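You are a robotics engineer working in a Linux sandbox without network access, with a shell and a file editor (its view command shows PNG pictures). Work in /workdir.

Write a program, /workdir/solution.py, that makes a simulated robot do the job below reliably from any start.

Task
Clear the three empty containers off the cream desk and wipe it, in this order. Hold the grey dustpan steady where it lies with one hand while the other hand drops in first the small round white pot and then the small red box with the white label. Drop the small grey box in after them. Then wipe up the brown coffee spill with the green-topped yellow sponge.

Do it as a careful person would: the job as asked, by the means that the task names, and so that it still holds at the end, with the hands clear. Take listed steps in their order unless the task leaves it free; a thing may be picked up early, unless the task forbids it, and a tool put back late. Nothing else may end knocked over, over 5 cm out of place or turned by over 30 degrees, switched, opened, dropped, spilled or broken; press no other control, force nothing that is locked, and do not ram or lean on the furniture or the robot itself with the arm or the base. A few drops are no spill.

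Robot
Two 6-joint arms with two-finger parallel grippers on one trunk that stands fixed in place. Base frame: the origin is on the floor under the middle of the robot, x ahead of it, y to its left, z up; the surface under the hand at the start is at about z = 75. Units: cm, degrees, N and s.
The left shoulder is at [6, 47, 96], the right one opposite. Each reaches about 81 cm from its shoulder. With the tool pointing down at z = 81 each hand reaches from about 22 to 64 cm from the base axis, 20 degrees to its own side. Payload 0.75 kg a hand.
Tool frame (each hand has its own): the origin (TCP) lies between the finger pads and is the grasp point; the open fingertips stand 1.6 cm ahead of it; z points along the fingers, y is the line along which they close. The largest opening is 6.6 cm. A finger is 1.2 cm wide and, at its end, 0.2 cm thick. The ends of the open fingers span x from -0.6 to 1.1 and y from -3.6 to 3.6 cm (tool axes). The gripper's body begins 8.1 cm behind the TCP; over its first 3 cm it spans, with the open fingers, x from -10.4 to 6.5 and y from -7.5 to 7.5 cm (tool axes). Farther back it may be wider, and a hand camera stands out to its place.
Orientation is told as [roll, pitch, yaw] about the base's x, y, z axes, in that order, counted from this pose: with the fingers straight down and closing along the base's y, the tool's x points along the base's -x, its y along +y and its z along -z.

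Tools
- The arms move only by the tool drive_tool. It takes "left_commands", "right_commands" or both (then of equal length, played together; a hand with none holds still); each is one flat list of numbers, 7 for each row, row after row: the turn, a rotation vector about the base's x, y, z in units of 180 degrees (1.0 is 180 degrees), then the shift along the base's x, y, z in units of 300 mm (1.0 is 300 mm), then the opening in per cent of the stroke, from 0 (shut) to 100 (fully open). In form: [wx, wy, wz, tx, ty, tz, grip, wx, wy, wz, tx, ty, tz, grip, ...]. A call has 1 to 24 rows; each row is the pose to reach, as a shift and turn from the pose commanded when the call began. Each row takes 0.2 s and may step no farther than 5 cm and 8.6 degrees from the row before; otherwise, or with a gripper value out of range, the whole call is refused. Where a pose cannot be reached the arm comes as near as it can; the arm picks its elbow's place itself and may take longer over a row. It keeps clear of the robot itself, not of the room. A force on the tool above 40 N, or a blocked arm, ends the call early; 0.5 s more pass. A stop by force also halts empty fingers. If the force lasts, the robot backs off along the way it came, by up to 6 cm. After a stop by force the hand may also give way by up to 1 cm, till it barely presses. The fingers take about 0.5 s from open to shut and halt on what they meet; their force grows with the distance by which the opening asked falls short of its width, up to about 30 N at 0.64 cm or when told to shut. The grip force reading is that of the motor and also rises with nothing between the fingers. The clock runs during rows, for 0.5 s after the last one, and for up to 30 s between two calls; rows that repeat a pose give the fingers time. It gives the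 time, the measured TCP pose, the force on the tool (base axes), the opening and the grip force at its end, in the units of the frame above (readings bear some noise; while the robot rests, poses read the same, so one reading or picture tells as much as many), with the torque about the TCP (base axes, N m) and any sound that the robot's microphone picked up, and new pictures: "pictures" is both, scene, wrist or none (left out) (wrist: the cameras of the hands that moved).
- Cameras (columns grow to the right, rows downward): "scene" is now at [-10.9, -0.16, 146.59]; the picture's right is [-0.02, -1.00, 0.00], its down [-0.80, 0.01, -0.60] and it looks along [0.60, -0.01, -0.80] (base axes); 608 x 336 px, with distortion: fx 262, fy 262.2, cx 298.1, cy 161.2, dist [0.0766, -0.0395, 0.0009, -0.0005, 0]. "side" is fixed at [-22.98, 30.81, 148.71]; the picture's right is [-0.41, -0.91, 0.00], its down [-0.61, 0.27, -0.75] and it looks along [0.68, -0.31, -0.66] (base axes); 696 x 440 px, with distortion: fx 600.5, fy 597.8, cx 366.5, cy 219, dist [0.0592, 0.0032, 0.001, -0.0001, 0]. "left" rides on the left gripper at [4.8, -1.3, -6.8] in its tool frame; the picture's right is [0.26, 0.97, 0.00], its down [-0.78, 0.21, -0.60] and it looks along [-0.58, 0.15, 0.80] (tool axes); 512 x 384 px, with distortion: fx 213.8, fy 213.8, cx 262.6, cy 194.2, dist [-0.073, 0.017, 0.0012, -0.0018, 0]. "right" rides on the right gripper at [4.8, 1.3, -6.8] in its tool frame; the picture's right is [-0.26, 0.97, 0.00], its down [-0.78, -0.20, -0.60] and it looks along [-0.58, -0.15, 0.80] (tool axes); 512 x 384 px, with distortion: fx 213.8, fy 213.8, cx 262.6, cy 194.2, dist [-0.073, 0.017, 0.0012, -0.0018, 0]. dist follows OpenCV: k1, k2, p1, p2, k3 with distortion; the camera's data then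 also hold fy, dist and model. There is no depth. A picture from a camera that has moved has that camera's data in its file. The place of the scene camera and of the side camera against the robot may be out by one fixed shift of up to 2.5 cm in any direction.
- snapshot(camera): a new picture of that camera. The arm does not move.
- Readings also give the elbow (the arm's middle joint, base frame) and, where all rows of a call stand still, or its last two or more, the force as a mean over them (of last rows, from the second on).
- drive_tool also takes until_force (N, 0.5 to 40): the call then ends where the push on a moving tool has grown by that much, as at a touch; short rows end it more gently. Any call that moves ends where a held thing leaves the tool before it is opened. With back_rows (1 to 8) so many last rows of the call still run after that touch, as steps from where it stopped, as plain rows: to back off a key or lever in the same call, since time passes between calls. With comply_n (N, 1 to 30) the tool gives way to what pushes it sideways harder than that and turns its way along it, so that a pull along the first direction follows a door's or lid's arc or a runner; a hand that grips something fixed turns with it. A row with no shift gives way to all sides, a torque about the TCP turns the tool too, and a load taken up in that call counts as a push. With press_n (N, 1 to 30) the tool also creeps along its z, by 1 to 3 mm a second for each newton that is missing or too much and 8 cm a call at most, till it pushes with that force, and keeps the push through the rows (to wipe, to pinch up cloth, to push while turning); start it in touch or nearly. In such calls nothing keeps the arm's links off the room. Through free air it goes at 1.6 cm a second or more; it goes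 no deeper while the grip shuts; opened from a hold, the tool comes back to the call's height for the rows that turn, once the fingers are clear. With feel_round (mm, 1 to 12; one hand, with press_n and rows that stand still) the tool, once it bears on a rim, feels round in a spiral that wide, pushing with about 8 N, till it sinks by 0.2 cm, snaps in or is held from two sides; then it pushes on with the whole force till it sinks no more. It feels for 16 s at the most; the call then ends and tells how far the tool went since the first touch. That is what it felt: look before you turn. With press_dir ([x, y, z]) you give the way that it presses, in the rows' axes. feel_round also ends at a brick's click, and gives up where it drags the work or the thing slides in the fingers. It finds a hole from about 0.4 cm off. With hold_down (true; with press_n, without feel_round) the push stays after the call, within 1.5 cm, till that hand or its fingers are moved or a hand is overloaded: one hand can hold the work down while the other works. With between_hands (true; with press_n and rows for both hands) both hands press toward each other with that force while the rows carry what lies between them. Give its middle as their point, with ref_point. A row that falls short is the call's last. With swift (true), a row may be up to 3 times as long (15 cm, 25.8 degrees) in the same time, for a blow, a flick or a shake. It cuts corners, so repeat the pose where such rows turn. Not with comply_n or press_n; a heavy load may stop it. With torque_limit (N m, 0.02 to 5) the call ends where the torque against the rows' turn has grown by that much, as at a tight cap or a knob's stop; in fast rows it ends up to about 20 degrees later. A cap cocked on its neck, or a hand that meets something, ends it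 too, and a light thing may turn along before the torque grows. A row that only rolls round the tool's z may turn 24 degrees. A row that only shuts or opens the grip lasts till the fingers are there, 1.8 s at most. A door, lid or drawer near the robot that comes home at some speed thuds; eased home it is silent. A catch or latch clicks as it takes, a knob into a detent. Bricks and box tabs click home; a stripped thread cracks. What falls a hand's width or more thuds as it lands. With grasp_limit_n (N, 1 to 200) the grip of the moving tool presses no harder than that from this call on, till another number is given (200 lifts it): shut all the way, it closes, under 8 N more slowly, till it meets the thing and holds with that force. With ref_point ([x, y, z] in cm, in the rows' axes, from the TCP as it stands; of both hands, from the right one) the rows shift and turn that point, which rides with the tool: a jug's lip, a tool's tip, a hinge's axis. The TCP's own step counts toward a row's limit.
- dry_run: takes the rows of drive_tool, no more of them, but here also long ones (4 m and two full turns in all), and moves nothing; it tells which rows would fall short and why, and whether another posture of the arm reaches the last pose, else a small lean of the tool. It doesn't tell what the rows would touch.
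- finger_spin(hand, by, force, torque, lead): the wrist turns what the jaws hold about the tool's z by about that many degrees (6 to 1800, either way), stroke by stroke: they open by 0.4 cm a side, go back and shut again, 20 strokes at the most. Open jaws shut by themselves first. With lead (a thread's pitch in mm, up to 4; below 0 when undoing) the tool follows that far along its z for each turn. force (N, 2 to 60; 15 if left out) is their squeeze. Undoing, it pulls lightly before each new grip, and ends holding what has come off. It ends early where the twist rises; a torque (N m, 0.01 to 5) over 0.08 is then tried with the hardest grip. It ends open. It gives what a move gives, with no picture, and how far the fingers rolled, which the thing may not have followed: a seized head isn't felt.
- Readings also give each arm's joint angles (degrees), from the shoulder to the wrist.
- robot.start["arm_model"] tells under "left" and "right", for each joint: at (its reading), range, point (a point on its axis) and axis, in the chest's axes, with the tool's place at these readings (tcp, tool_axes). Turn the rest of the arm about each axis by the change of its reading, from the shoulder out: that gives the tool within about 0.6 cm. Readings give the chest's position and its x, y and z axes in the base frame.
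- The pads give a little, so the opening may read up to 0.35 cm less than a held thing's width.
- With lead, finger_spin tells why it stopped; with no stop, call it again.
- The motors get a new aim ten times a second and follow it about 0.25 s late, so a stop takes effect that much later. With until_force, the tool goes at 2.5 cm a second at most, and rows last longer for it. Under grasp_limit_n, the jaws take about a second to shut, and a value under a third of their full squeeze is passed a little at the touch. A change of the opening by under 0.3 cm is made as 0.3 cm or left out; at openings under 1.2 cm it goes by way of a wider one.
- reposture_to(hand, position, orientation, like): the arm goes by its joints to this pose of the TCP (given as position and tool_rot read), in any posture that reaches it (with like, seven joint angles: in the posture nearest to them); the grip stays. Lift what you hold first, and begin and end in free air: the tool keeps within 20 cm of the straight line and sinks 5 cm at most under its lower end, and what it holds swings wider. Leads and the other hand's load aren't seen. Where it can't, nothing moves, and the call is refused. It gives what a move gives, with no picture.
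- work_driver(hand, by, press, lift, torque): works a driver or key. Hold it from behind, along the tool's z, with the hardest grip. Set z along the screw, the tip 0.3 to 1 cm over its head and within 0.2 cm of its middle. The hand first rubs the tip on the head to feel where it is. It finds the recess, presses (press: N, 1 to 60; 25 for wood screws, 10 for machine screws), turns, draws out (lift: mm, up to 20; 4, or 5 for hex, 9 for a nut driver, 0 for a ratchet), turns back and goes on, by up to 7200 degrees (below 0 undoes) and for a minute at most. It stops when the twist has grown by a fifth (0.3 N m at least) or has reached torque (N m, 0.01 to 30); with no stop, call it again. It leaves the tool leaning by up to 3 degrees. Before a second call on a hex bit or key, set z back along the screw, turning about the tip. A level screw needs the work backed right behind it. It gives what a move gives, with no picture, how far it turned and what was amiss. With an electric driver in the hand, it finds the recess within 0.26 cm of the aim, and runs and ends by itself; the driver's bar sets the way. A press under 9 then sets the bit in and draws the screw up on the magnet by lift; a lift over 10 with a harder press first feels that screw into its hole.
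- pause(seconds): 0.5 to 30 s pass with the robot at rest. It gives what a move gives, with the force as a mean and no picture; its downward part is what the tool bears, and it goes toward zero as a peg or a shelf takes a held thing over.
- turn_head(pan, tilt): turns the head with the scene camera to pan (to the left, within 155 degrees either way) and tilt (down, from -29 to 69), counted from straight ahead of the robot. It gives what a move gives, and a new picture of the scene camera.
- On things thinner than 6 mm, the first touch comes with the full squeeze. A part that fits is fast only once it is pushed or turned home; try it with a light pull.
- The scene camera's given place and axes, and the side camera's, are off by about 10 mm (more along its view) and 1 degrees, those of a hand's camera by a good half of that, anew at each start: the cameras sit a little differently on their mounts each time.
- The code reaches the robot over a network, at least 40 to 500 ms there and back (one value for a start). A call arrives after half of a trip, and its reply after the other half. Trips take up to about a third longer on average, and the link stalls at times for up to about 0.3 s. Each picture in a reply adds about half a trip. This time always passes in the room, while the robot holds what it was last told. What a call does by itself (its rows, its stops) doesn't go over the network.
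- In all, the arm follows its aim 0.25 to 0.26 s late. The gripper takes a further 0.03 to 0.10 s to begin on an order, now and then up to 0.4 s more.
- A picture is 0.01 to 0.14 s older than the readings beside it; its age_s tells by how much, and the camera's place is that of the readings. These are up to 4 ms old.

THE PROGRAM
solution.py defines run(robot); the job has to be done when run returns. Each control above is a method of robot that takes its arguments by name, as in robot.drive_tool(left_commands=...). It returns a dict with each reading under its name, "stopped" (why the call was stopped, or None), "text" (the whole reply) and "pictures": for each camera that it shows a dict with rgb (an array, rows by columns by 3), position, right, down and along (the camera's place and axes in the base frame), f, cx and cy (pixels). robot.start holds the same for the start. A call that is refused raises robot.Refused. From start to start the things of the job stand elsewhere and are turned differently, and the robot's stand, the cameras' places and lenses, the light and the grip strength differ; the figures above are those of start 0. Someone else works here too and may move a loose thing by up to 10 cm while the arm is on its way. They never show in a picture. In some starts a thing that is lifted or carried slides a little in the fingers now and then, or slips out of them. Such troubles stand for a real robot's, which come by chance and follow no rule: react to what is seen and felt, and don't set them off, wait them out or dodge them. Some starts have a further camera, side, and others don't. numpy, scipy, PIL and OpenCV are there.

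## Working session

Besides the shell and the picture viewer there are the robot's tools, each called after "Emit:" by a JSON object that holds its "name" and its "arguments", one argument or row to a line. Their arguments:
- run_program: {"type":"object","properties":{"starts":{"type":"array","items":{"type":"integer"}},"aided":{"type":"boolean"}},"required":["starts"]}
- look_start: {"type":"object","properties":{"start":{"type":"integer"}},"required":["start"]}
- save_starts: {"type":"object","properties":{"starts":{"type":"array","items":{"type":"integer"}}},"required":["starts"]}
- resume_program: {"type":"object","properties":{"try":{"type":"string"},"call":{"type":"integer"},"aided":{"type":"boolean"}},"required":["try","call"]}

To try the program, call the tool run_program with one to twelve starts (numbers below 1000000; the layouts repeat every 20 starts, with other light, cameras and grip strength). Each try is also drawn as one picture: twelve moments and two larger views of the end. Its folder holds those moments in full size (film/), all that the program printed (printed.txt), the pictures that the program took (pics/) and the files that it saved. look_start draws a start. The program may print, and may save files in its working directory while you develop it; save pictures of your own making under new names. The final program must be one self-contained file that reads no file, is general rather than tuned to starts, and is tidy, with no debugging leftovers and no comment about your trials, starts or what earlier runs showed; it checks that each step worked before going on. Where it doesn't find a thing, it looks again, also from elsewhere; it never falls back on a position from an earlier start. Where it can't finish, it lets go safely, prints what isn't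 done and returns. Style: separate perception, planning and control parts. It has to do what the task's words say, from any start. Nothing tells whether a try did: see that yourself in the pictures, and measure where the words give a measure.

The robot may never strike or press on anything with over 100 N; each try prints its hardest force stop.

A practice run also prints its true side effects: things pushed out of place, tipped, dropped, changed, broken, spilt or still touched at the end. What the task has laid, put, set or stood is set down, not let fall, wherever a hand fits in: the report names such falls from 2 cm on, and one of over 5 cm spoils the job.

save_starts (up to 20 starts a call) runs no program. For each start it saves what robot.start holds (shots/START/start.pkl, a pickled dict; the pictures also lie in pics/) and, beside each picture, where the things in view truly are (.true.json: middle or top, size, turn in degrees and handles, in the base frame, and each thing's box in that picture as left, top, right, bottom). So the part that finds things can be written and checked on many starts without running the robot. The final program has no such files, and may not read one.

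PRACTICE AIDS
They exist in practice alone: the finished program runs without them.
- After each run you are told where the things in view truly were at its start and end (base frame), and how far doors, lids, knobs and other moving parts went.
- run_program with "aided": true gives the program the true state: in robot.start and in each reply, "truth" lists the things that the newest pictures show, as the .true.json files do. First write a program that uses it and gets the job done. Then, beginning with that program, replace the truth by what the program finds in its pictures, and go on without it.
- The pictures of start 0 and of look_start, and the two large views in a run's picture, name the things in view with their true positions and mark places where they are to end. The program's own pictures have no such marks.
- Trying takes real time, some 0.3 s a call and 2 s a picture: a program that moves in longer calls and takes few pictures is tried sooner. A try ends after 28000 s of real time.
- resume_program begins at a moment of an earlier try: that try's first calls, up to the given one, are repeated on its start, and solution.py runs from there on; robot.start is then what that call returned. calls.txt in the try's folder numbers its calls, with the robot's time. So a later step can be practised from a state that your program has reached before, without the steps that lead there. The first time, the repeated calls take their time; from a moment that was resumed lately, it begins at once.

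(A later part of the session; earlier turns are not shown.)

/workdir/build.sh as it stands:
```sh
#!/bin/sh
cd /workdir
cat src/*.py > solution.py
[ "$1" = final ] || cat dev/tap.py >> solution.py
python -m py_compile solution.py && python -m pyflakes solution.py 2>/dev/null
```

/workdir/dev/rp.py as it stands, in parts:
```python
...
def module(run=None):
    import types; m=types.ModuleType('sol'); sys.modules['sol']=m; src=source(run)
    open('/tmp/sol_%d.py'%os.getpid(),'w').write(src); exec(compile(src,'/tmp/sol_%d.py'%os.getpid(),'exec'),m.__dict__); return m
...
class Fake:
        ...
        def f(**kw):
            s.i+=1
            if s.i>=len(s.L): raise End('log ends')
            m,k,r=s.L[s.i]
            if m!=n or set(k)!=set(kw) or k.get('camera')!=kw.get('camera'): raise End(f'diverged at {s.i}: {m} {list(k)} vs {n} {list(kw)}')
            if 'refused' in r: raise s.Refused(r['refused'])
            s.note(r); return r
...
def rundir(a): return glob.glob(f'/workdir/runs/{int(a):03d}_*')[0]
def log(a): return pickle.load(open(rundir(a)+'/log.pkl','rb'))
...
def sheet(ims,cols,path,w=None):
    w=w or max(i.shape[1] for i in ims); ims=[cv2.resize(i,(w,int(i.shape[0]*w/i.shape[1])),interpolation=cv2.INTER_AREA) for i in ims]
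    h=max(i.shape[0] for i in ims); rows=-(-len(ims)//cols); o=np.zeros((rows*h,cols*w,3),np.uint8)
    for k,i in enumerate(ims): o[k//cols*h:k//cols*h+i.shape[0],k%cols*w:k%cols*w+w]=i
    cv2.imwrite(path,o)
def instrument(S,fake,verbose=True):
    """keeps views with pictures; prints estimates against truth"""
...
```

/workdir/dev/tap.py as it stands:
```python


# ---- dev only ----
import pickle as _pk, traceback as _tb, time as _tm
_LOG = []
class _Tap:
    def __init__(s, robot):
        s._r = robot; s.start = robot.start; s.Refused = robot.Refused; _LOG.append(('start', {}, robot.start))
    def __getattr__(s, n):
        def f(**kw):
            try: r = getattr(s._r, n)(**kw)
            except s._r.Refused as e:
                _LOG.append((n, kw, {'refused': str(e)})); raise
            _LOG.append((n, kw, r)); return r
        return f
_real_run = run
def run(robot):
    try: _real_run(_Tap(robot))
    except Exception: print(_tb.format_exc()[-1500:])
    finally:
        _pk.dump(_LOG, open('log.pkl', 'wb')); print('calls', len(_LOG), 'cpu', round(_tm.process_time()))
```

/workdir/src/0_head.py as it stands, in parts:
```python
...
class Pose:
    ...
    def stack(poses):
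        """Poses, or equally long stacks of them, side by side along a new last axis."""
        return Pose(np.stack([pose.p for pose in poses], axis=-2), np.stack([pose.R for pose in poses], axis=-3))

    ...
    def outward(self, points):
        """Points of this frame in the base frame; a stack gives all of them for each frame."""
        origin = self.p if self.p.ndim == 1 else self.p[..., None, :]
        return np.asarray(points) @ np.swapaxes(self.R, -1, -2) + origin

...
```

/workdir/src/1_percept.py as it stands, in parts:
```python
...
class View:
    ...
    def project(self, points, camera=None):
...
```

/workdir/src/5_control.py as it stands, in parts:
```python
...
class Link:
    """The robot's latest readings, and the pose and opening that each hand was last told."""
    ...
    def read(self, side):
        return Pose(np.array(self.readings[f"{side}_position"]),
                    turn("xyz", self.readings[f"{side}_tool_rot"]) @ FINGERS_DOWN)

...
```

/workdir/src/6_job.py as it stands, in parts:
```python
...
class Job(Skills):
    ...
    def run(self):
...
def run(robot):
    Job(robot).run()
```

View /workdir/view/rp0.png

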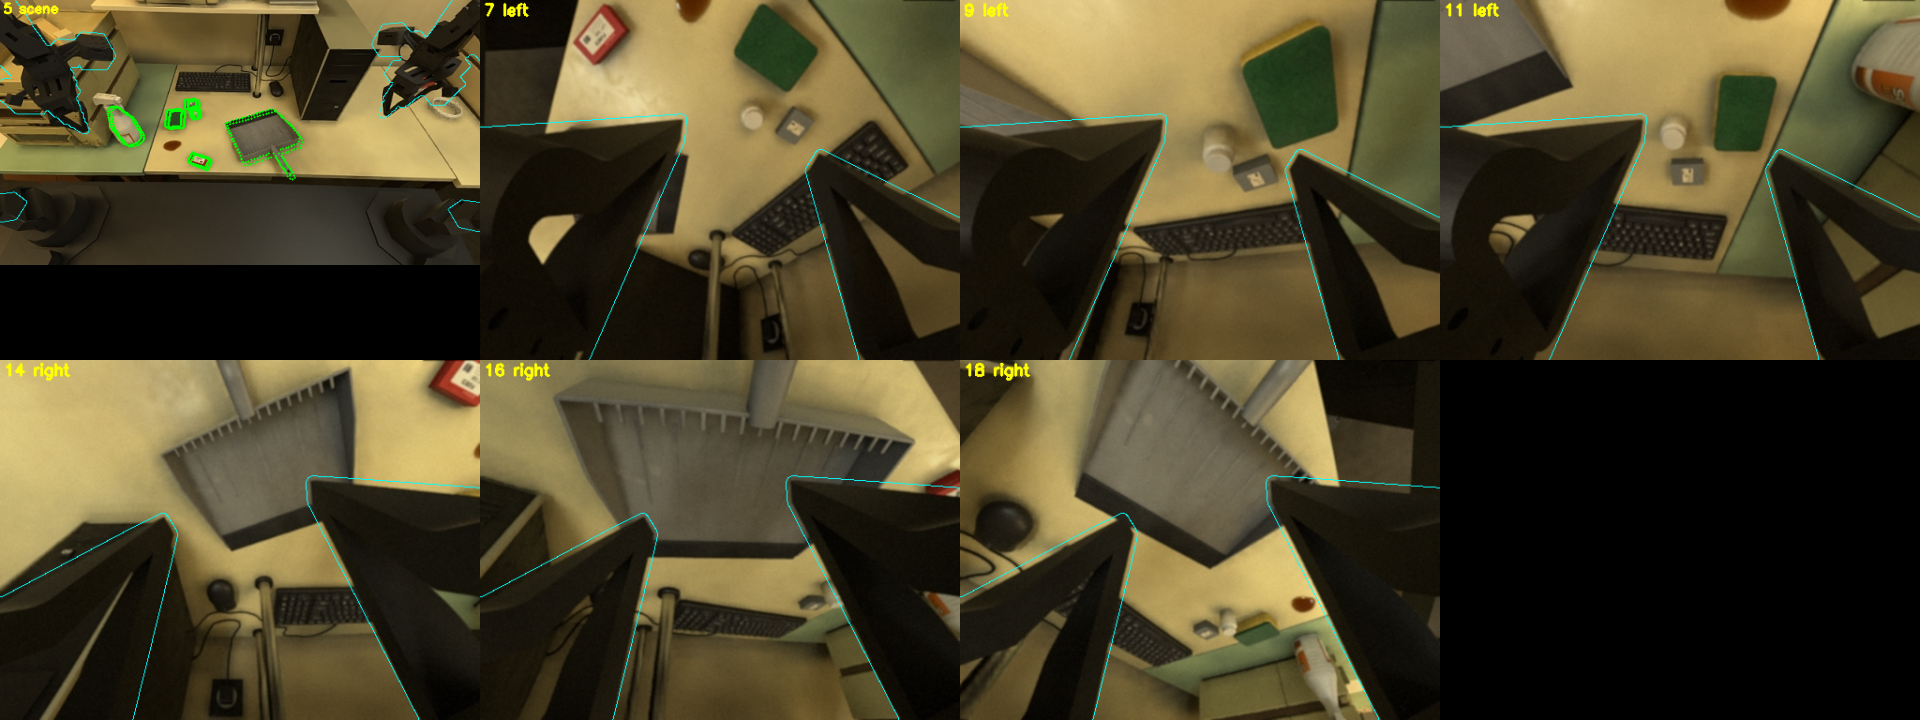

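Emit:
{"name": "run_program", "arguments": {
  "starts": [0],
  "aided": true
}}

```text
start 0: the program ran to its end; ended at 34 s after 19 calls; force stops 0; side effects: sponge was laid on the spill, not wiped over it; picture: runs/010_start0/film.png
truly, at the start (base frame, cm): dustpan middle [38.1, -11.5, 78.2], turned 22.0 degrees; tablet pot middle [52.7, 19.8, 77.5], turned 110.0 degrees; spare parts box middle [29.8, 15.0, 75.9], turned -107.0 degrees; washer box middle [59.7, 22.6, 76.0], turned -170.0 degrees; sponge middle [49.3, 28.0, 76.6]; alcohol spray bottle trigger middle [39.7, 40.5, 94.5], turned to -0.0 degrees (shut 0.0, open 20.0); degasser power switch middle [35.0, 54.9, 104.9], turned to -7.0 degrees (shut -7.0, open 7.0); short stack detector power switch middle [35.0, 54.0, 91.8], turned to -7.0 degrees (shut -7.0, open 7.0); alcohol spray bottle middle [40.2, 43.5, 87.0], turned 80.0 degrees; short stack detector zero key middle [35.3, 58.0, 93.6], slid to -0.0 (shut 0.0, open 0.3); short stack detector lamp key middle [35.3, 58.0, 91.4], slid to -0.0 (shut 0.0, open 0.3); short stack pump power switch middle [35.0, 54.0, 78.2], turned to -7.0 degrees (shut -7.0, open 7.0); short stack pump test key middle [35.3, 58.0, 80.0], slid to -0.0 (shut 0.0, open 0.3); spare leak tray middle [59.1, 63.0, 110.9], turned -129.0 degrees; short stack pump run key middle [35.3, 58.0, 77.8], slid to -0.0 (shut 0.0, open 0.3); desk drawer middle [45.3, 5.5, 61.0], slid to 0.0 (shut 0.0, open 30.0)
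truly, at the end (base frame, cm): dustpan middle [38.1, -11.5, 78.2], turned 22.0 degrees; tablet pot middle [52.7, 19.8, 77.5], turned 110.0 degrees; spare parts box middle [29.8, 15.0, 75.9], turned -107.0 degrees; washer box middle [59.7, 22.6, 76.0], turned -170.0 degrees; sponge middle [49.3, 28.0, 76.6]; alcohol spray bottle trigger middle [39.7, 40.5, 94.5], turned to -0.0 degrees (shut 0.0, open 20.0); short stack detector power switch middle [35.0, 54.0, 91.8], turned to -7.0 degrees (shut -7.0, open 7.0); computer power key middle [50.9, -39.5, 85.0], slid to -0.0 (shut 0.0, open 0.3); alcohol spray bottle middle [40.2, 43.5, 87.0], turned 80.0 degrees
truly, parts that move: alcohol spray bottle trigger turns from 0 (shut) to 20 (open) degrees: -0 at the start, -0 to -0 on the way, -0 at the end; degasser power switch turns from -7 (shut) to 7 (open) degrees: -7 at the start, -7 to -7 on the way, -7 at the end; short stack detector power switch turns from -7 (shut) to 7 (open) degrees: -7 at the start, -7 to -7 on the way, -7 at the end; short stack detector zero key slides from 0 (shut) to 3 (open) mm: -0 at the start, -0 to -0 on the way, -0 at the end; short stack detector lamp key slides from 0 (shut) to 3 (open) mm: -0 at the start, -0 to -0 on the way, -0 at the end; short stack pump power switch turns from -7 (shut) to 7 (open) degrees: -7 at the start, -7 to -7 on the way, -7 at the end; short stack pump test key slides from 0 (shut) to 3 (open) mm: -0 at the start, -0 to -0 on the way, -0 at the end; short stack pump run key slides from 0 (shut) to 3 (open) mm: -0 at the start, -0 to -0 on the way, -0 at the end
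Traceback (most recent call last):
  File "solution.py", line 1934, in run
    try: _real_run(_Tap(robot))
         ~~~~~~~~~^^^^^^^^^^^^^
  File "solution.py", line 1916, in run
    Job(robot).run()
    ~~~~~~~~~~~~~~^^
  File "solution.py", line 1725, in run
    self.persist(step)
    ~~~~~~~~~~~~^^^^^^
  File "solution.py", line 1738, in persist
    return step()
  File "solution.py", line 1768, in survey
    self.calibrate(scene)
    ~~~~~~~~~~~~~~^^^^^^^
  File "solution.py", line 1788, in calibrate
    sightings = [s for view in views for s in world.sightings_near_known_places(view, reach)]
                                              ~~~~~~~~~~~~~~~~~~~~~~~~~~~~~~~~~^^^^^^^^^^^^^
  File "solution.py", line 871, in sightings_near_known_places
    if not view.shows(view.project(thing.middle), -40):
           ~~~~~~~~~~^^^^^^^^^^^^^^^^^^^^^^^^^^^^^^^^^
  File "solution.py", line 191, in shows
    return inside & (sample(self.hidden, pixels) < 0.3)
                     ~~~~~~^^^^^^^^^^^^^^^^^^^^^
  File "solution.py", line 135, in sample
    return map_coordinates(image, [pixels[..., 1], pixels[..., 0]], order=1, mode="nearest")
RuntimeError: input and output rank must be > 0

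calls 20 cpu 3
```

```bash
cd /workdir; ./build.sh
```

```text
(no output)
```

Emit:
{"name": "run_program", "arguments": {
  "starts": [0],
  "aided": true
}}

```text
start 0: the program ran to its end; ended at 304 s after 223 calls; force stops 0; side effects: none; picture: runs/011_start0/film.png
truly, at the start (base frame, cm): dustpan middle [38.1, -11.5, 78.2], turned 22.0 degrees; tablet pot middle [52.7, 19.8, 77.5], turned 110.0 degrees; spare parts box middle [29.8, 15.0, 75.9], turned -107.0 degrees; washer box middle [59.7, 22.6, 76.0], turned -170.0 degrees; sponge middle [49.3, 28.0, 76.6]; alcohol spray bottle trigger middle [39.7, 40.5, 94.5], turned to -0.0 degrees (shut 0.0, open 20.0); degasser power switch middle [35.0, 54.9, 104.9], turned to -7.0 degrees (shut -7.0, open 7.0); short stack detector power switch middle [35.0, 54.0, 91.8], turned to -7.0 degrees (shut -7.0, open 7.0); alcohol spray bottle middle [40.2, 43.5, 87.0], turned 80.0 degrees; short stack detector zero key middle [35.3, 58.0, 93.6], slid to -0.0 (shut 0.0, open 0.3); short stack detector lamp key middle [35.3, 58.0, 91.4], slid to -0.0 (shut 0.0, open 0.3); short stack pump power switch middle [35.0, 54.0, 78.2], turned to -7.0 degrees (shut -7.0, open 7.0); short stack pump test key middle [35.3, 58.0, 80.0], slid to -0.0 (shut 0.0, open 0.3); spare leak tray middle [59.1, 63.0, 110.9], turned -129.0 degrees; short stack pump run key middle [35.3, 58.0, 77.8], slid to -0.0 (shut 0.0, open 0.3); desk drawer middle [45.3, 5.5, 61.0], slid to 0.0 (shut 0.0, open 30.0)
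truly, at the end (base frame, cm): dustpan middle [38.1, -12.0, 78.2], turned 22.0 degrees; tablet pot middle [38.5, -0.7, 77.9], turned 121.0 degrees; spare parts box middle [39.2, -4.7, 78.6], turned -69.0 degrees; washer box middle [43.7, -9.6, 76.4], turned 104.0 degrees; sponge middle [48.8, 30.1, 76.6]; alcohol spray bottle trigger middle [39.7, 40.5, 94.5], turned to -0.0 degrees (shut 0.0, open 20.0); computer power key middle [50.9, -39.5, 85.0], slid to -0.0 (shut 0.0, open 0.3); alcohol spray bottle middle [40.2, 43.5, 87.0], turned 80.0 degrees
truly, parts that move: alcohol spray bottle trigger turns from 0 (shut) to 20 (open) degrees: -0 at the start, -0 to -0 on the way, -0 at the end; degasser power switch turns from -7 (shut) to 7 (open) degrees: -7 at the start, -7 to -7 on the way, -7 at the end; short stack detector power switch turns from -7 (shut) to 7 (open) degrees: -7 at the start, -7 to -7 on the way, -7 at the end; short stack detector zero key slides from 0 (shut) to 3 (open) mm: -0 at the start, -0 to -0 on the way, -0 at the end; short stack detector lamp key slides from 0 (shut) to 3 (open) mm: -0 at the start, -0 to -0 on the way, -0 at the end; short stack pump power switch turns from -7 (shut) to 7 (open) degrees: -7 at the start, -7 to -7 on the way, -7 at the end; short stack pump test key slides from 0 (shut) to 3 (open) mm: -0 at the start, -0 to -0 on the way, -0 at the end; short stack pump run key slides from 0 (shut) to 3 (open) mm: -0 at the start, -0 to -0 on the way, -0 at the end
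Setback: the dustpan is not where it was.
Setback: the dustpan is not where it was.
Done.
calls 224 cpu 21
```

```bash
cd /workdir; python dev/rp.py 11 | grep -v "^    "
```

```text
[5] place scene dustp e-1.8,-1.3,-0.0,-1 s0.78 c1.00  
[5] place scene spray e-0.3,-0.4,+0.0,+0 s0.76 c1.00  
[5] place scene red b e-1.0,-0.9,-0.0,-2 s0.84 c1.00  
[5] place scene spong e-0.7,-1.2,-0.0,-1 s0.99 c1.00  
[5] place scene grey  e-0.7,-1.4,+0.0,+0 s0.74 c1.00  
[5] place scene white e+0.3,-1.0,-0.0,+0 s0.92 c0.61  
[19] BA 1.2s white e+0.1,+0.2,+0.0,+0 | grey  e+0.2,+0.3,+0.0,-1 | spong e+0.1,+0.4,+0.0,+0 | dustp e-0.2,-0.5,+0.0,+1 | red b e-0.1,+0.2,+0.0,-1
[19] BA 1.2s white e+0.0,+0.2,+0.0,+0 | grey  e+0.2,+0.2,+0.0,-1 | spong e+0.1,+0.3,+0.0,+0 | dustp e-0.2,-0.5,+0.0,+1 | red b e-0.1,+0.2,+0.0,-1
[19] BA 1.2s white e+0.0,+0.3,+0.0,+0 | grey  e+0.2,+0.3,+0.0,-1 | spong e+0.1,+0.4,+0.0,+0 | dustp e-0.3,-0.6,+0.0,+1 | red b e-0.1,+0.3,+0.0,-1
[19] BA 1.2s white e+0.0,+0.3,+0.0,+0 | grey  e+0.2,+0.3,+0.0,-1 | spong e+0.1,+0.4,+0.0,+0 | dustp e-0.2,-0.5,+0.0,+1 | red b e-0.1,+0.3,+0.0,-1
[23] close right dustpan ('dustp e+0.1,-0.5,-0.1,+0', 'vs exp', array([ 0.37,  0.02, -0.13]), -0.0)
[28] close right dustpan ('dustp e+0.2,-0.6,-0.2,+0', 'vs exp', array([ 0.06, -0.08, -0.04]), -0.4)
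[36] close left white pot ('white e-0.1,+0.4,+0.1,+0', 'vs exp', array([-0.07,  0.15,  0.1 ]), 0.0)
[41] close left white pot ('white e-0.1,+0.5,+0.3,+0', 'vs exp', array([-0.08,  0.13,  0.18]), 0.0)
[49] close left dustpan ('dustp e-0.1,+0.2,+0.3,-0', 'vs exp', array([0.06, 0.22, 0.3 ]), 0.1)
[58] place left white e+9.5,-13.3,+0.3,+0 s0.61 c0.61 (5.0, 3.4, 3.4) IN PAN
[61] close left red box ('red b e+0.3,+0.2,-0.3,-0', 'vs exp', array([ 0.39, -0.06, -0.28]), 0.5)
[66] close left red box ('red b e+0.2,+0.2,-0.2,-1', 'vs exp', array([-0.03, -0.03,  0.08]), -0.1)
[74] close left dustpan None
[74] place left dustp e+1.6,-4.1,+0.1,-0 s0.51 c0.34  
Setback: the dustpan is not where it was.
[84] place scene dustp e+0.0,-0.8,+0.0,+1 s0.73 c0.61  
[86] close left red box ('red b e+0.2,+0.3,-0.1,-0', 'vs exp', array([ 0.34,  0.05, -0.11]), 0.6)
[91] close left red box ('red b e+0.2,+0.3,+0.0,-1', 'vs exp', array([0.02, 0.04, 0.11]), -0.2)
[99] close left dustpan ('dustp e-0.0,+0.2,+0.2,+1', 'vs exp', array([-0.04,  1.  ,  0.22]), -0.6)
[110] place left red b e+0.6,-0.3,+0.3,-90 s0.64 c1.00  IN PAN
[117] close left grey box ('grey  e-0.0,+0.3,+0.1,-0', 'vs exp', array([-0.27,  0.04,  0.09]), 0.5)
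[122] close left grey box ('grey  e-0.1,+0.3,+0.1,-0', 'vs exp', array([-0.06,  0.02,  0.01]), -0.1)
[130] close left dustpan None
Setback: the dustpan is not where it was.
[141] place scene dustp e-0.3,-0.6,+0.0,+0 s0.79 c1.00  
[143] close left grey box ('grey  e-0.1,+0.2,+0.1,-0', 'vs exp', array([-0.12, -0.11,  0.07]), 0.6)
[148] close left grey box ('grey  e-0.2,+0.3,+0.1,-0', 'vs exp', array([-0.05,  0.04,  0.04]), -0.0)
[156] close left dustpan ('dustp e+0.0,+0.1,+0.1,-0', 'vs exp', array([0.31, 0.66, 0.1 ]), -0.3)
[165] place left grey  e+3.7,-11.6,+0.3,+37 s0.54 c0.76  IN PAN
[169] close left sponge ('spong e-0.2,+0.4,+0.2,+0', 'vs exp', array([-0.23, -0.03,  0.23]), 0.1)
[174] close left sponge ('spong e-0.2,+0.3,+0.2,+0', 'vs exp', array([-0.01, -0.  , -0.  ]), 0.1)
Done.
cpu 18
```

View /workdir/runs/011_start0/film.png

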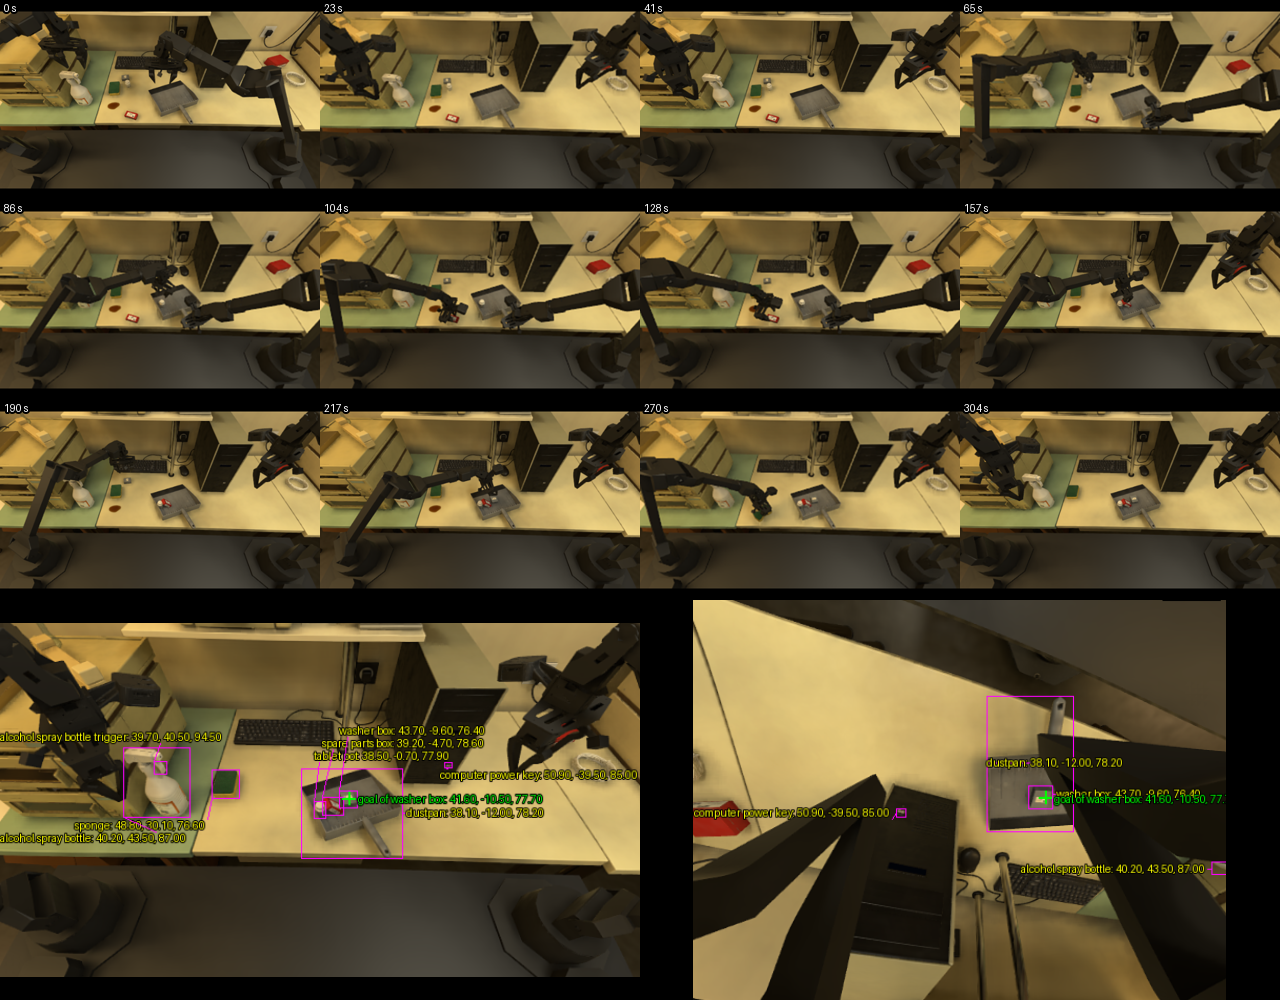

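View /workdir/view/rp1.png

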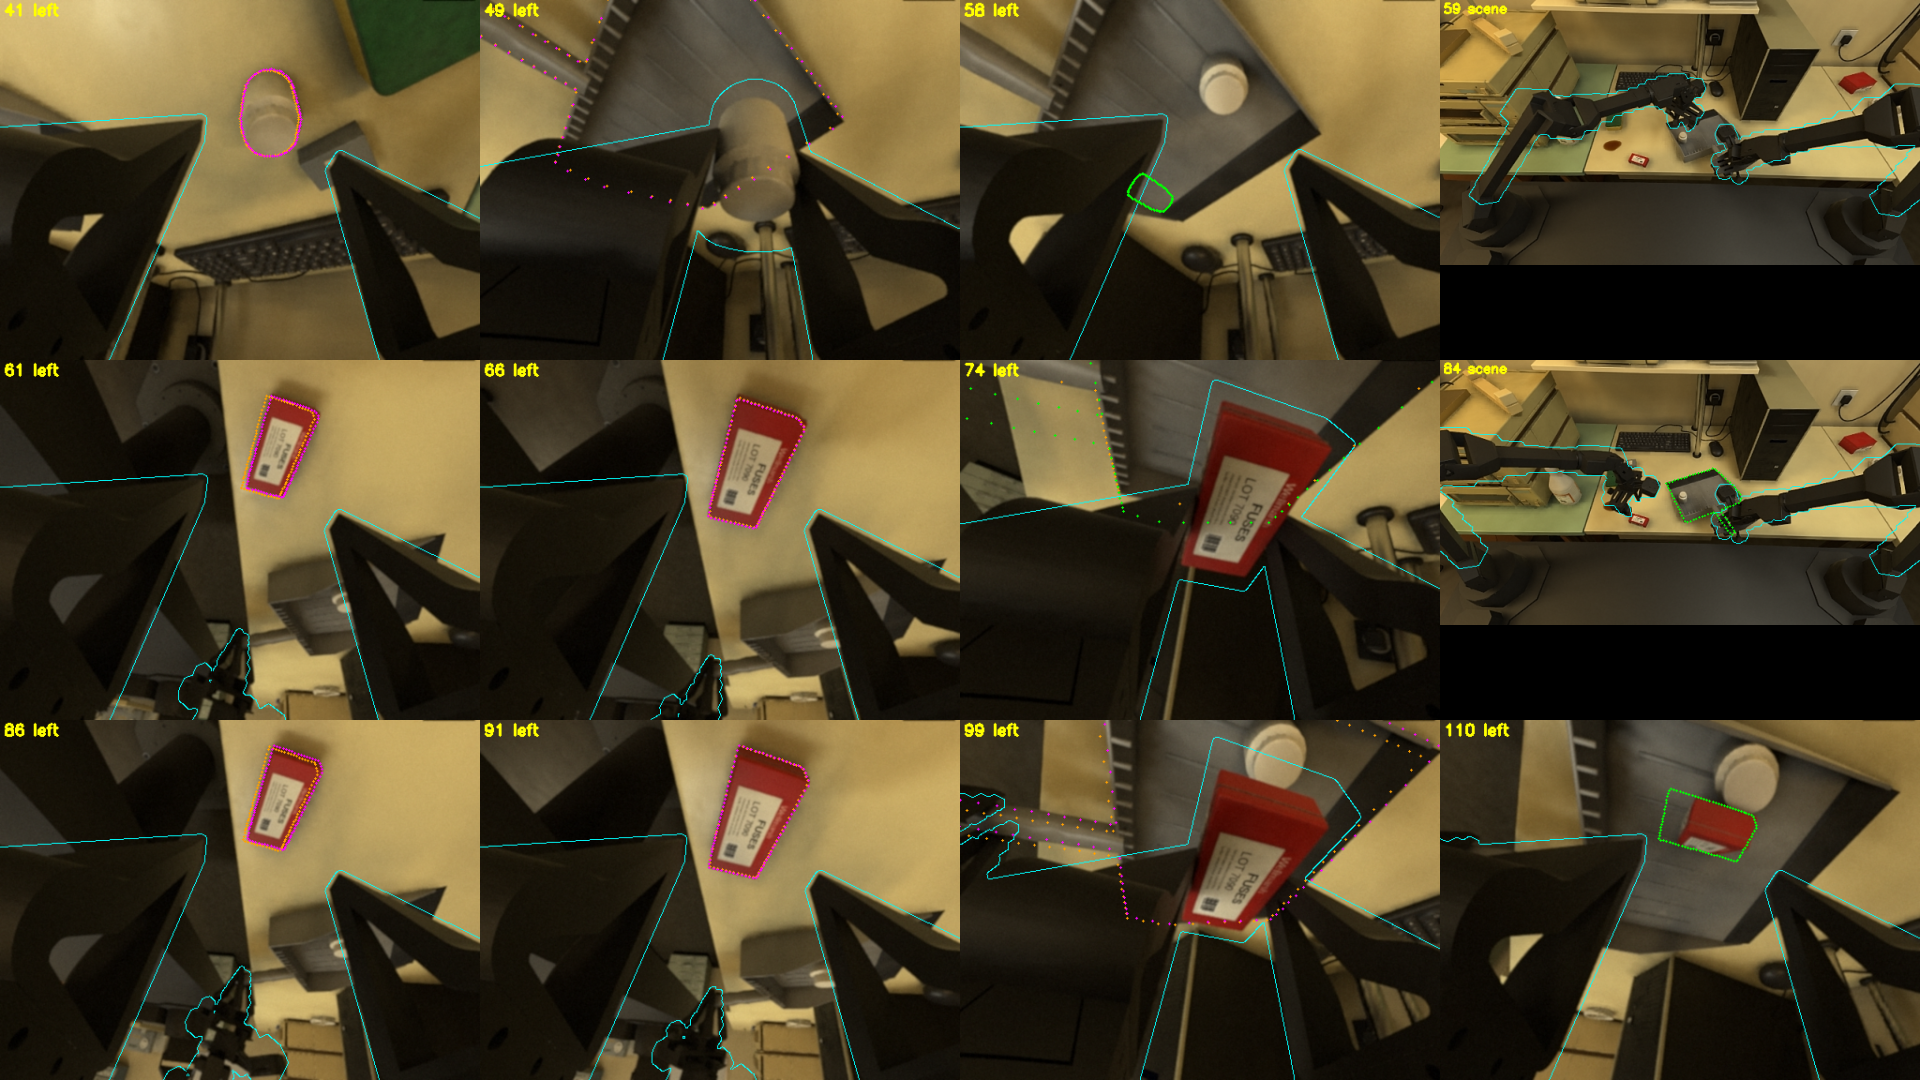

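View /workdir/view/rp2.png

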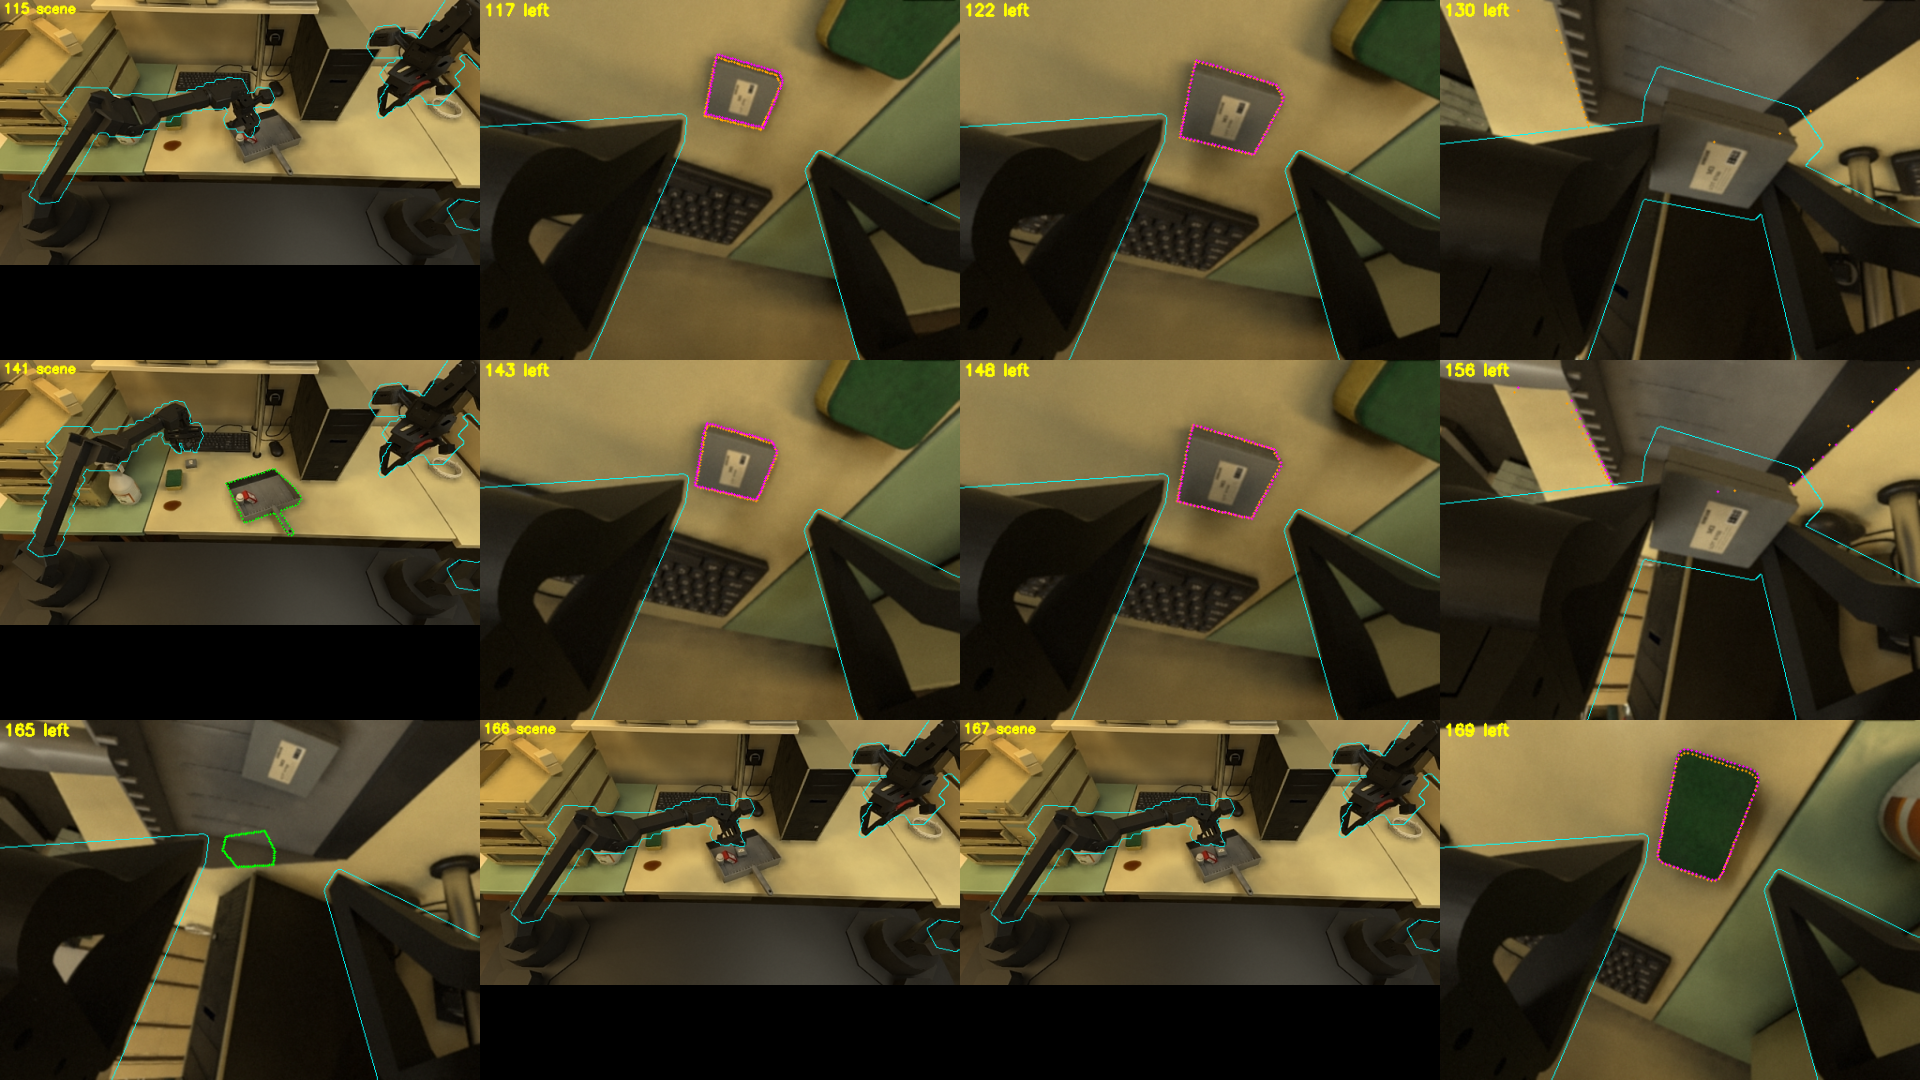

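```bash
cd /workdir; cat > dev/calls.py <<'EOF'
import sys; sys.path.insert(0,'/workdir/dev')
from rp import *
a=sys.argv[1]; lo,hi=(int(sys.argv[2]),int(sys.argv[3])) if len(sys.argv)>3 else (0,9999)
S=module(rundir(a)); fake=Fake(log(a)); oc=S.Link._call
def call(s,side,rows,opt):
    try: oc(s,side,rows,opt)
    finally:
        if lo<=fake.i<=hi and fake.i<len(fake.L):
            r=s.readings; rd=s.read(side); t=s.told[side]; f=r[side+'_force']
            print(f"{fake.i:3d} {side[0]} n{len(rows):2d} t{r['t']:5.0f} at {rd.p[0]:5.1f} {rd.p[1]:5.1f} {rd.p[2]:6.2f} lag {rd.p[0]-t.p[0]:5.2f} {rd.p[1]-t.p[1]:5.2f} {rd.p[2]-t.p[2]:5.2f} F {f[0]:4.0f} {f[1]:4.0f} {f[2]:4.0f} op {r[side+'_opening']:.2f} g{r[side+'_grip_force']:.0f} {'OUT' if 'out of reach' in r['text'] else ''} {(r['stopped'] or '')[20:75]}")
S.Link._call=call
try: S.run(fake)
except End as e: print('END',e)
EOF
python dev/calls.py 11 21 60; python dev/calls.py 11 168 230 | grep -v Setb
```

```text
 22 r n12 t   49 at  23.7 -17.6  90.69 lag -0.04 -0.15  0.17 F    1    2    6 op 6.61 g0  
 24 r n 1 t   50 at  24.1 -17.4  87.65 lag -0.26 -0.20  0.42 F    0    2    7 op 6.61 g0  
 25 r n 1 t   50 at  24.6 -17.2  86.11 lag -0.21 -0.16  0.32 F   -0    1    6 op 6.61 g0  
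 26 r n 1 t   51 at  24.7 -17.3  84.90 lag -0.19 -0.22  0.20 F   -1    0    6 op 6.61 g0  
 27 r n 1 t   52 at  24.6 -17.4  84.67 lag -0.23 -0.37  0.14 F   -2   -1    6 op 6.61 g0  
 29 r n 1 t   53 at  24.9 -17.0  83.06 lag -0.22 -0.25  0.30 F    0    1    7 op 6.61 g0  
 30 r n 1 t   54 at  25.0 -17.0  81.73 lag -0.26 -0.17  0.32 F   -1    1    7 op 6.61 g0  
 31 r n 1 t   55 at  25.2 -17.0  80.47 lag -0.33 -0.17  0.27 F   -1    3    7 op 6.61 g0  
 32 r n 1 t   56 at  25.3 -17.2  80.02 lag -0.31 -0.37  0.07 F   -3   -2    6 op 6.61 g0  
 33 r n 3 t   59 at  25.4 -17.2  79.96 lag -0.24 -0.41  0.01 F   -1   -2    5 op 2.20 g11  
 34 r n 1 t   60 at  25.2 -17.5  79.93 lag -0.42 -0.67 -0.92 F    0   -0   -9 op 2.20 g11  
 35 l n15 t   64 at  51.7  20.3  88.00 lag -0.58  0.27 -0.26 F  -15    9    1 op 6.61 g0  
 37 l n 1 t   65 at  52.5  20.0  85.65 lag -0.41  0.23  0.02 F  -10    7    2 op 6.61 g0  
 38 l n 1 t   65 at  52.8  19.8  84.36 lag -0.10  0.13  0.21 F    2   -1    5 op 6.61 g0  
 39 l n 1 t   66 at  52.6  20.0  83.08 lag -0.05  0.24  0.30 F    3   -2    5 op 6.61 g0  
 40 l n 1 t   67 at  52.5  19.9  82.56 lag -0.08  0.28  0.18 F    2   -0    6 op 6.61 g0  
 42 l n 1 t   68 at  52.4  19.9  80.83 lag -0.35  0.36 -0.07 F   -6    5    4 op 6.61 g0  
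 43 l n 1 t   69 at  52.7  19.6  79.97 lag -0.39  0.24  0.02 F   -4    2    4 op 6.61 g0  
 44 l n 1 t   70 at  52.7  19.6  78.53 lag -0.48  0.25 -0.14 F   -8    3    4 op 6.61 g0  
 45 l n 1 t   70 at  52.7  19.6  78.27 lag -0.61  0.28 -0.26 F  -15    8    4 op 6.61 g0  
 46 l n 3 t   73 at  52.8  19.7  78.22 lag -0.54  0.30 -0.31 F   -9    5    4 op 3.28 g11  
 47 l n 6 t   75 at  52.7  19.7  86.88 lag -0.61  0.30 -2.64 F   -1    0   -9 op 3.28 g12  
 48 l n12 t   78 at  39.5  -2.1  88.81 lag -0.09  0.32 -0.31 F  -16   24   -2 op 3.28 g12  
 50 l n 2 t   79 at  39.6  -2.3  85.07 lag -0.15  0.26  0.15 F    2   -3    6 op 3.28 g11  
 51 l n 1 t   80 at  39.6  -2.3  82.25 lag -0.20  0.13 -0.05 F   -5    6    5 op 3.28 g12  
 52 l n 1 t   81 at  39.7  -2.3  81.38 lag -0.15  0.04  0.18 F    2   -4    5 op 3.28 g12  
 53 l n 1 t   82 at  39.5  -2.1  79.82 lag -0.22  0.11  0.04 F   -5    8    3 op 3.28 g11  
 54 l n 1 t   83 at  39.5  -2.0  79.10 lag -0.33  0.30 -0.07 F   -6    7    4 op 3.28 g12  
 55 l n 3 t   84 at  39.6  -1.9  79.02 lag -0.27  0.37 -0.15 F   -6   10    5 op 4.90 g0  
 56 l n 6 t   86 at  39.5  -1.8  87.23 lag -0.38  0.48 -3.09 F   -1    0   -9 op 4.90 g0  
 57 l n 3 t   88 at  39.5  -1.8  87.35 lag -0.38  0.48 -2.97 F   -1   -0   -8 op 6.58 g0  
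 60 l n16 t   93 at  29.2  15.6  86.00 lag -0.35  0.20 -1.00 F   10  -14   -4 op 6.58 g0  
Setback: the dustpan is not where it was.
Setback: the dustpan is not where it was.
Done.
168 l n17 t  221 at  49.4  30.4  88.18 lag -0.28  0.12 -1.39 F   17   -6   -4 op 6.50 g0  
170 l n 1 t  222 at  49.4  30.3  87.39 lag -0.29  0.31 -0.80 F   13   -3   -0 op 6.50 g0  
171 l n 1 t  223 at  49.8  29.8  86.85 lag  0.03  0.19  0.43 F    3   -1    7 op 6.50 g0  
172 l n 1 t  224 at  49.4  29.7  84.44 lag -0.01  0.12  0.44 F    3   -1    6 op 6.50 g0  
173 l n 1 t  225 at  49.3  29.7  83.81 lag -0.20  0.11  0.12 F   -8    2    3 op 6.50 g0  
175 l n 1 t  226 at  49.6  29.6  82.55 lag -0.04  0.21  0.33 F    4   -1    6 op 6.50 g0  
176 l n 1 t  227 at  49.5  29.4  81.14 lag -0.07  0.26  0.32 F    4    0    6 op 6.50 g0  
177 l n 1 t  228 at  49.3  29.2  79.81 lag -0.27  0.31  0.16 F   -3    1    5 op 6.50 g0  
178 l n 1 t  228 at  49.4  29.1  79.60 lag -0.36  0.26  0.10 F   -7    2    5 op 6.50 g0  
179 l n 1 t  229 at  49.5  28.6  79.45 lag -0.44  0.34 -0.12 F  -15    6    3 op 6.50 g0  
180 l n 1 t  230 at  49.7  28.0  79.67 lag -0.36  0.29 -0.11 F  -16    5    2 op 6.50 g0  
181 l n 1 t  231 at  49.8  27.7  79.52 lag -0.31  0.26 -0.10 F  -16    5    2 op 6.50 g0  
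182 l n 1 t  232 at  49.7  27.4  79.41 lag -0.33  0.24 -0.05 F  -15    6    2 op 6.50 g0  
183 l n 1 t  232 at  49.8  27.2  79.20 lag -0.29  0.34 -0.03 F  -16    7    3 op 6.50 g0  
184 l n 1 t  233 at  49.9  26.8  79.01 lag -0.20  0.29  0.06 F  -15    8    3 op 6.50 g0  
185 l n 1 t  234 at  49.7  26.7  78.43 lag -0.32  0.27 -0.06 F  -16    9    2 op 6.50 g0  
186 l n 1 t  235 at  49.6  26.7  77.78 lag -0.50  0.26 -0.03 F  -13    7    5 op 6.50 g0  
187 l n 3 t  238 at  49.8  26.6  77.72 lag -0.35  0.21 -0.09 F   -3    2    5 op 3.80 g8  
188 l n 4 t  239 at  49.4  26.8  81.80 lag -0.79  0.39 -2.22 F   -1    1   -9 op 3.77 g7  
189 l n 9 t  242 at  32.0  22.0  81.80 lag -0.20  0.46 -0.75 F   10  -10   -5 op 3.77 g7  
190 l n 1 t  243 at  32.4  21.3  81.04 lag  0.00  0.24  0.54 F    3   -1    6 op 3.77 g7  
191 l n 1 t  243 at  32.1  21.5  78.51 lag -0.08  0.21  0.50 F    2   -3    5 op 3.77 g7  
192 l n 1 t  244 at  32.2  21.5  77.39 lag -0.13  0.23  0.55 F   -5    5   12 op 3.80 g8  
193 l n24 t  250 at  35.8  25.6  77.32 lag  0.34  0.48  0.48 F    1    5    8 op 3.80 g8  
194 l n18 t  254 at  32.6  21.7  77.25 lag  0.34  0.41  0.41 F    3    4    6 op 3.80 g8  
195 l n 4 t  256 at  31.8  22.1  82.32 lag -0.51  0.79 -1.23 F   -0    1  -10 op 3.77 g7  
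196 l n 2 t  257 at  32.5  21.2  82.62 lag -0.44  0.44  0.07 F   -9    7    4 op 3.77 g7  
197 l n 1 t  258 at  33.0  20.9  79.85 lag -0.38  0.47  0.17 F   -8    8    4 op 3.77 g7  
198 l n 1 t  258 at  33.2  20.7  78.67 lag -0.14  0.32  0.29 F   -4    4    5 op 3.77 g6  
199 l n 1 t  259 at  33.2  20.6  77.62 lag  0.08  0.13  0.57 F   -3    4    8 op 3.80 g8  
200 l n 1 t  260 at  33.1  20.6  77.46 lag  0.28 -0.05  0.68 F    5   -4    9 op 3.80 g8  
201 l n24 t  266 at  36.4  25.0  77.28 lag  0.29  0.42  0.50 F    1    4    8 op 3.80 g8  
202 l n18 t  270 at  33.2  21.0  77.27 lag  0.32  0.27  0.49 F   -3    7    8 op 3.80 g8  
203 l n 4 t  271 at  32.3  21.3  82.28 lag -0.56  0.61 -1.29 F   -1    0   -8 op 3.77 g8  
204 l n 2 t  272 at  33.2  20.5  82.58 lag -0.44  0.38  0.03 F   -9    8    4 op 3.77 g7  
205 l n 1 t  273 at  33.7  20.2  79.81 lag -0.43  0.46  0.09 F   -8    9    4 op 3.77 g7  
206 l n 1 t  274 at  33.8  20.0  78.58 lag -0.32  0.37  0.12 F   -6    7    4 op 3.77 g7  
207 l n 1 t  275 at  34.0  19.9  77.71 lag  0.01  0.09  0.49 F    2   -1    8 op 3.80 g8  
208 l n 1 t  275 at  33.9  19.9  77.52 lag  0.27 -0.12  0.66 F    1   -0    7 op 3.80 g8  
209 l n24 t  281 at  40.5  29.8  77.31 lag -0.25 -0.45  0.45 F   -9   -1    9 op 3.80 g8  
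210 l n24 t  286 at  34.0  20.5  77.32 lag  0.37  0.47  0.46 F    2    5    9 op 3.80 g8  
211 l n 4 t  288 at  33.1  20.7  82.20 lag -0.51  0.70 -1.42 F   -1    2  -10 op 3.77 g8  
212 l n10 t  290 at  49.2  28.3  83.82 lag -0.42  0.30 -0.13 F  -16    6    0 op 3.77 g7  
213 l n 1 t  291 at  49.5  28.2  80.92 lag -0.61  0.43  0.04 F  -14    6    3 op 3.77 g7  
214 l n 1 t  292 at  49.8  27.9  79.65 lag -0.43  0.32  0.14 F   -6    3    4 op 3.77 g7  
215 l n 1 t  293 at  49.9  28.0  78.59 lag -0.18  0.24  0.39 F    2   -0    6 op 3.77 g7  
216 l n 1 t  294 at  49.9  28.0  77.89 lag  0.04  0.17  0.53 F    4   -2    6 op 3.77 g7  
217 l n 3 t  295 at  49.8  28.0  77.65 lag -0.06  0.18  0.29 F   -3    3    4 op 6.58 g0  
218 l n 6 t  297 at  49.4  28.1  86.99 lag -0.47  0.25 -1.96 F   -0    1   -9 op 6.58 g0  
219 l n 3 t  298 at  49.4  28.0  87.12 lag -0.45  0.22 -1.83 F    4   -1   -8 op 6.58 g0  
220 l n13 t  301 at  18.6  31.6 113.60 lag  0.39 -0.28 -0.32 F    2   -2   -9 op 6.58 g0  
Done.
222 l n 3 t  303 at  18.6  31.6 113.64 lag  0.39 -0.28 -0.28 F    2   -2   -5 op 6.58 g0  
223 r n 3 t  304 at  25.0 -34.9 113.14 lag -0.05 -0.06 -0.13 F    0   -0    0 op 6.58 g0  
```

```bash
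cd /workdir; cat > dev/t_label.py <<'EOF'
import sys; sys.path.insert(0,'/workdir/dev')
from rp import *
S=module(rundir(11)); fake=Fake(log(11)); V=instrument(S,fake,False)
S.run(fake); V={v.call:v for v in V}; ims=[]
for c,z in ((122,2.0),(117,2.0),(66,1.8)):
    v=V[c]; sh,p,_=v.marks[-1]
    xs,ys=np.meshgrid(np.arange(-4,4,.02),np.arange(-4,4,.02))
    px=v.project(p.outward(np.stack([xs,ys,0*xs+z],-1))).astype(np.float32)
    im=cv2.remap(v.bgr,px,None,cv2.INTER_CUBIC); im[::50,::5]=(0,255,255); im[::5,::50]=(0,255,255); ims.append(im)
for c in (58,110,165):
    v=V[c]; ims.append(cv2.applyColorMap(np.clip((v.light+2)/2.4*255,0,255).astype(np.uint8),cv2.COLORMAP_TURBO))
sheet(ims,3,'view/t.png',480)
v=V[165]; print('box',v.light[25,275],v.blueness[25,275],'label',v.light[45,305],'floor',v.light[70,230],v.blueness[70,230],v.light[100,300])
v=V[58]; print('pot',v.light[100,280],v.blueness[100,280],v.light[65,280],'floor',v.light[120,250],v.light[40,200],v.light[150,280])
EOF
python dev/t_label.py
```

```text
Setback: the dustpan is not where it was.
Setback: the dustpan is not where it was.
Done.
box -0.48459816 0.31285566 label 0.091742784 floor -0.7170217 0.2899154 -0.6410651
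pot 0.09855149 0.23218149 -0.60303307 floor -0.6378064 -0.7006283 -0.4882641
```

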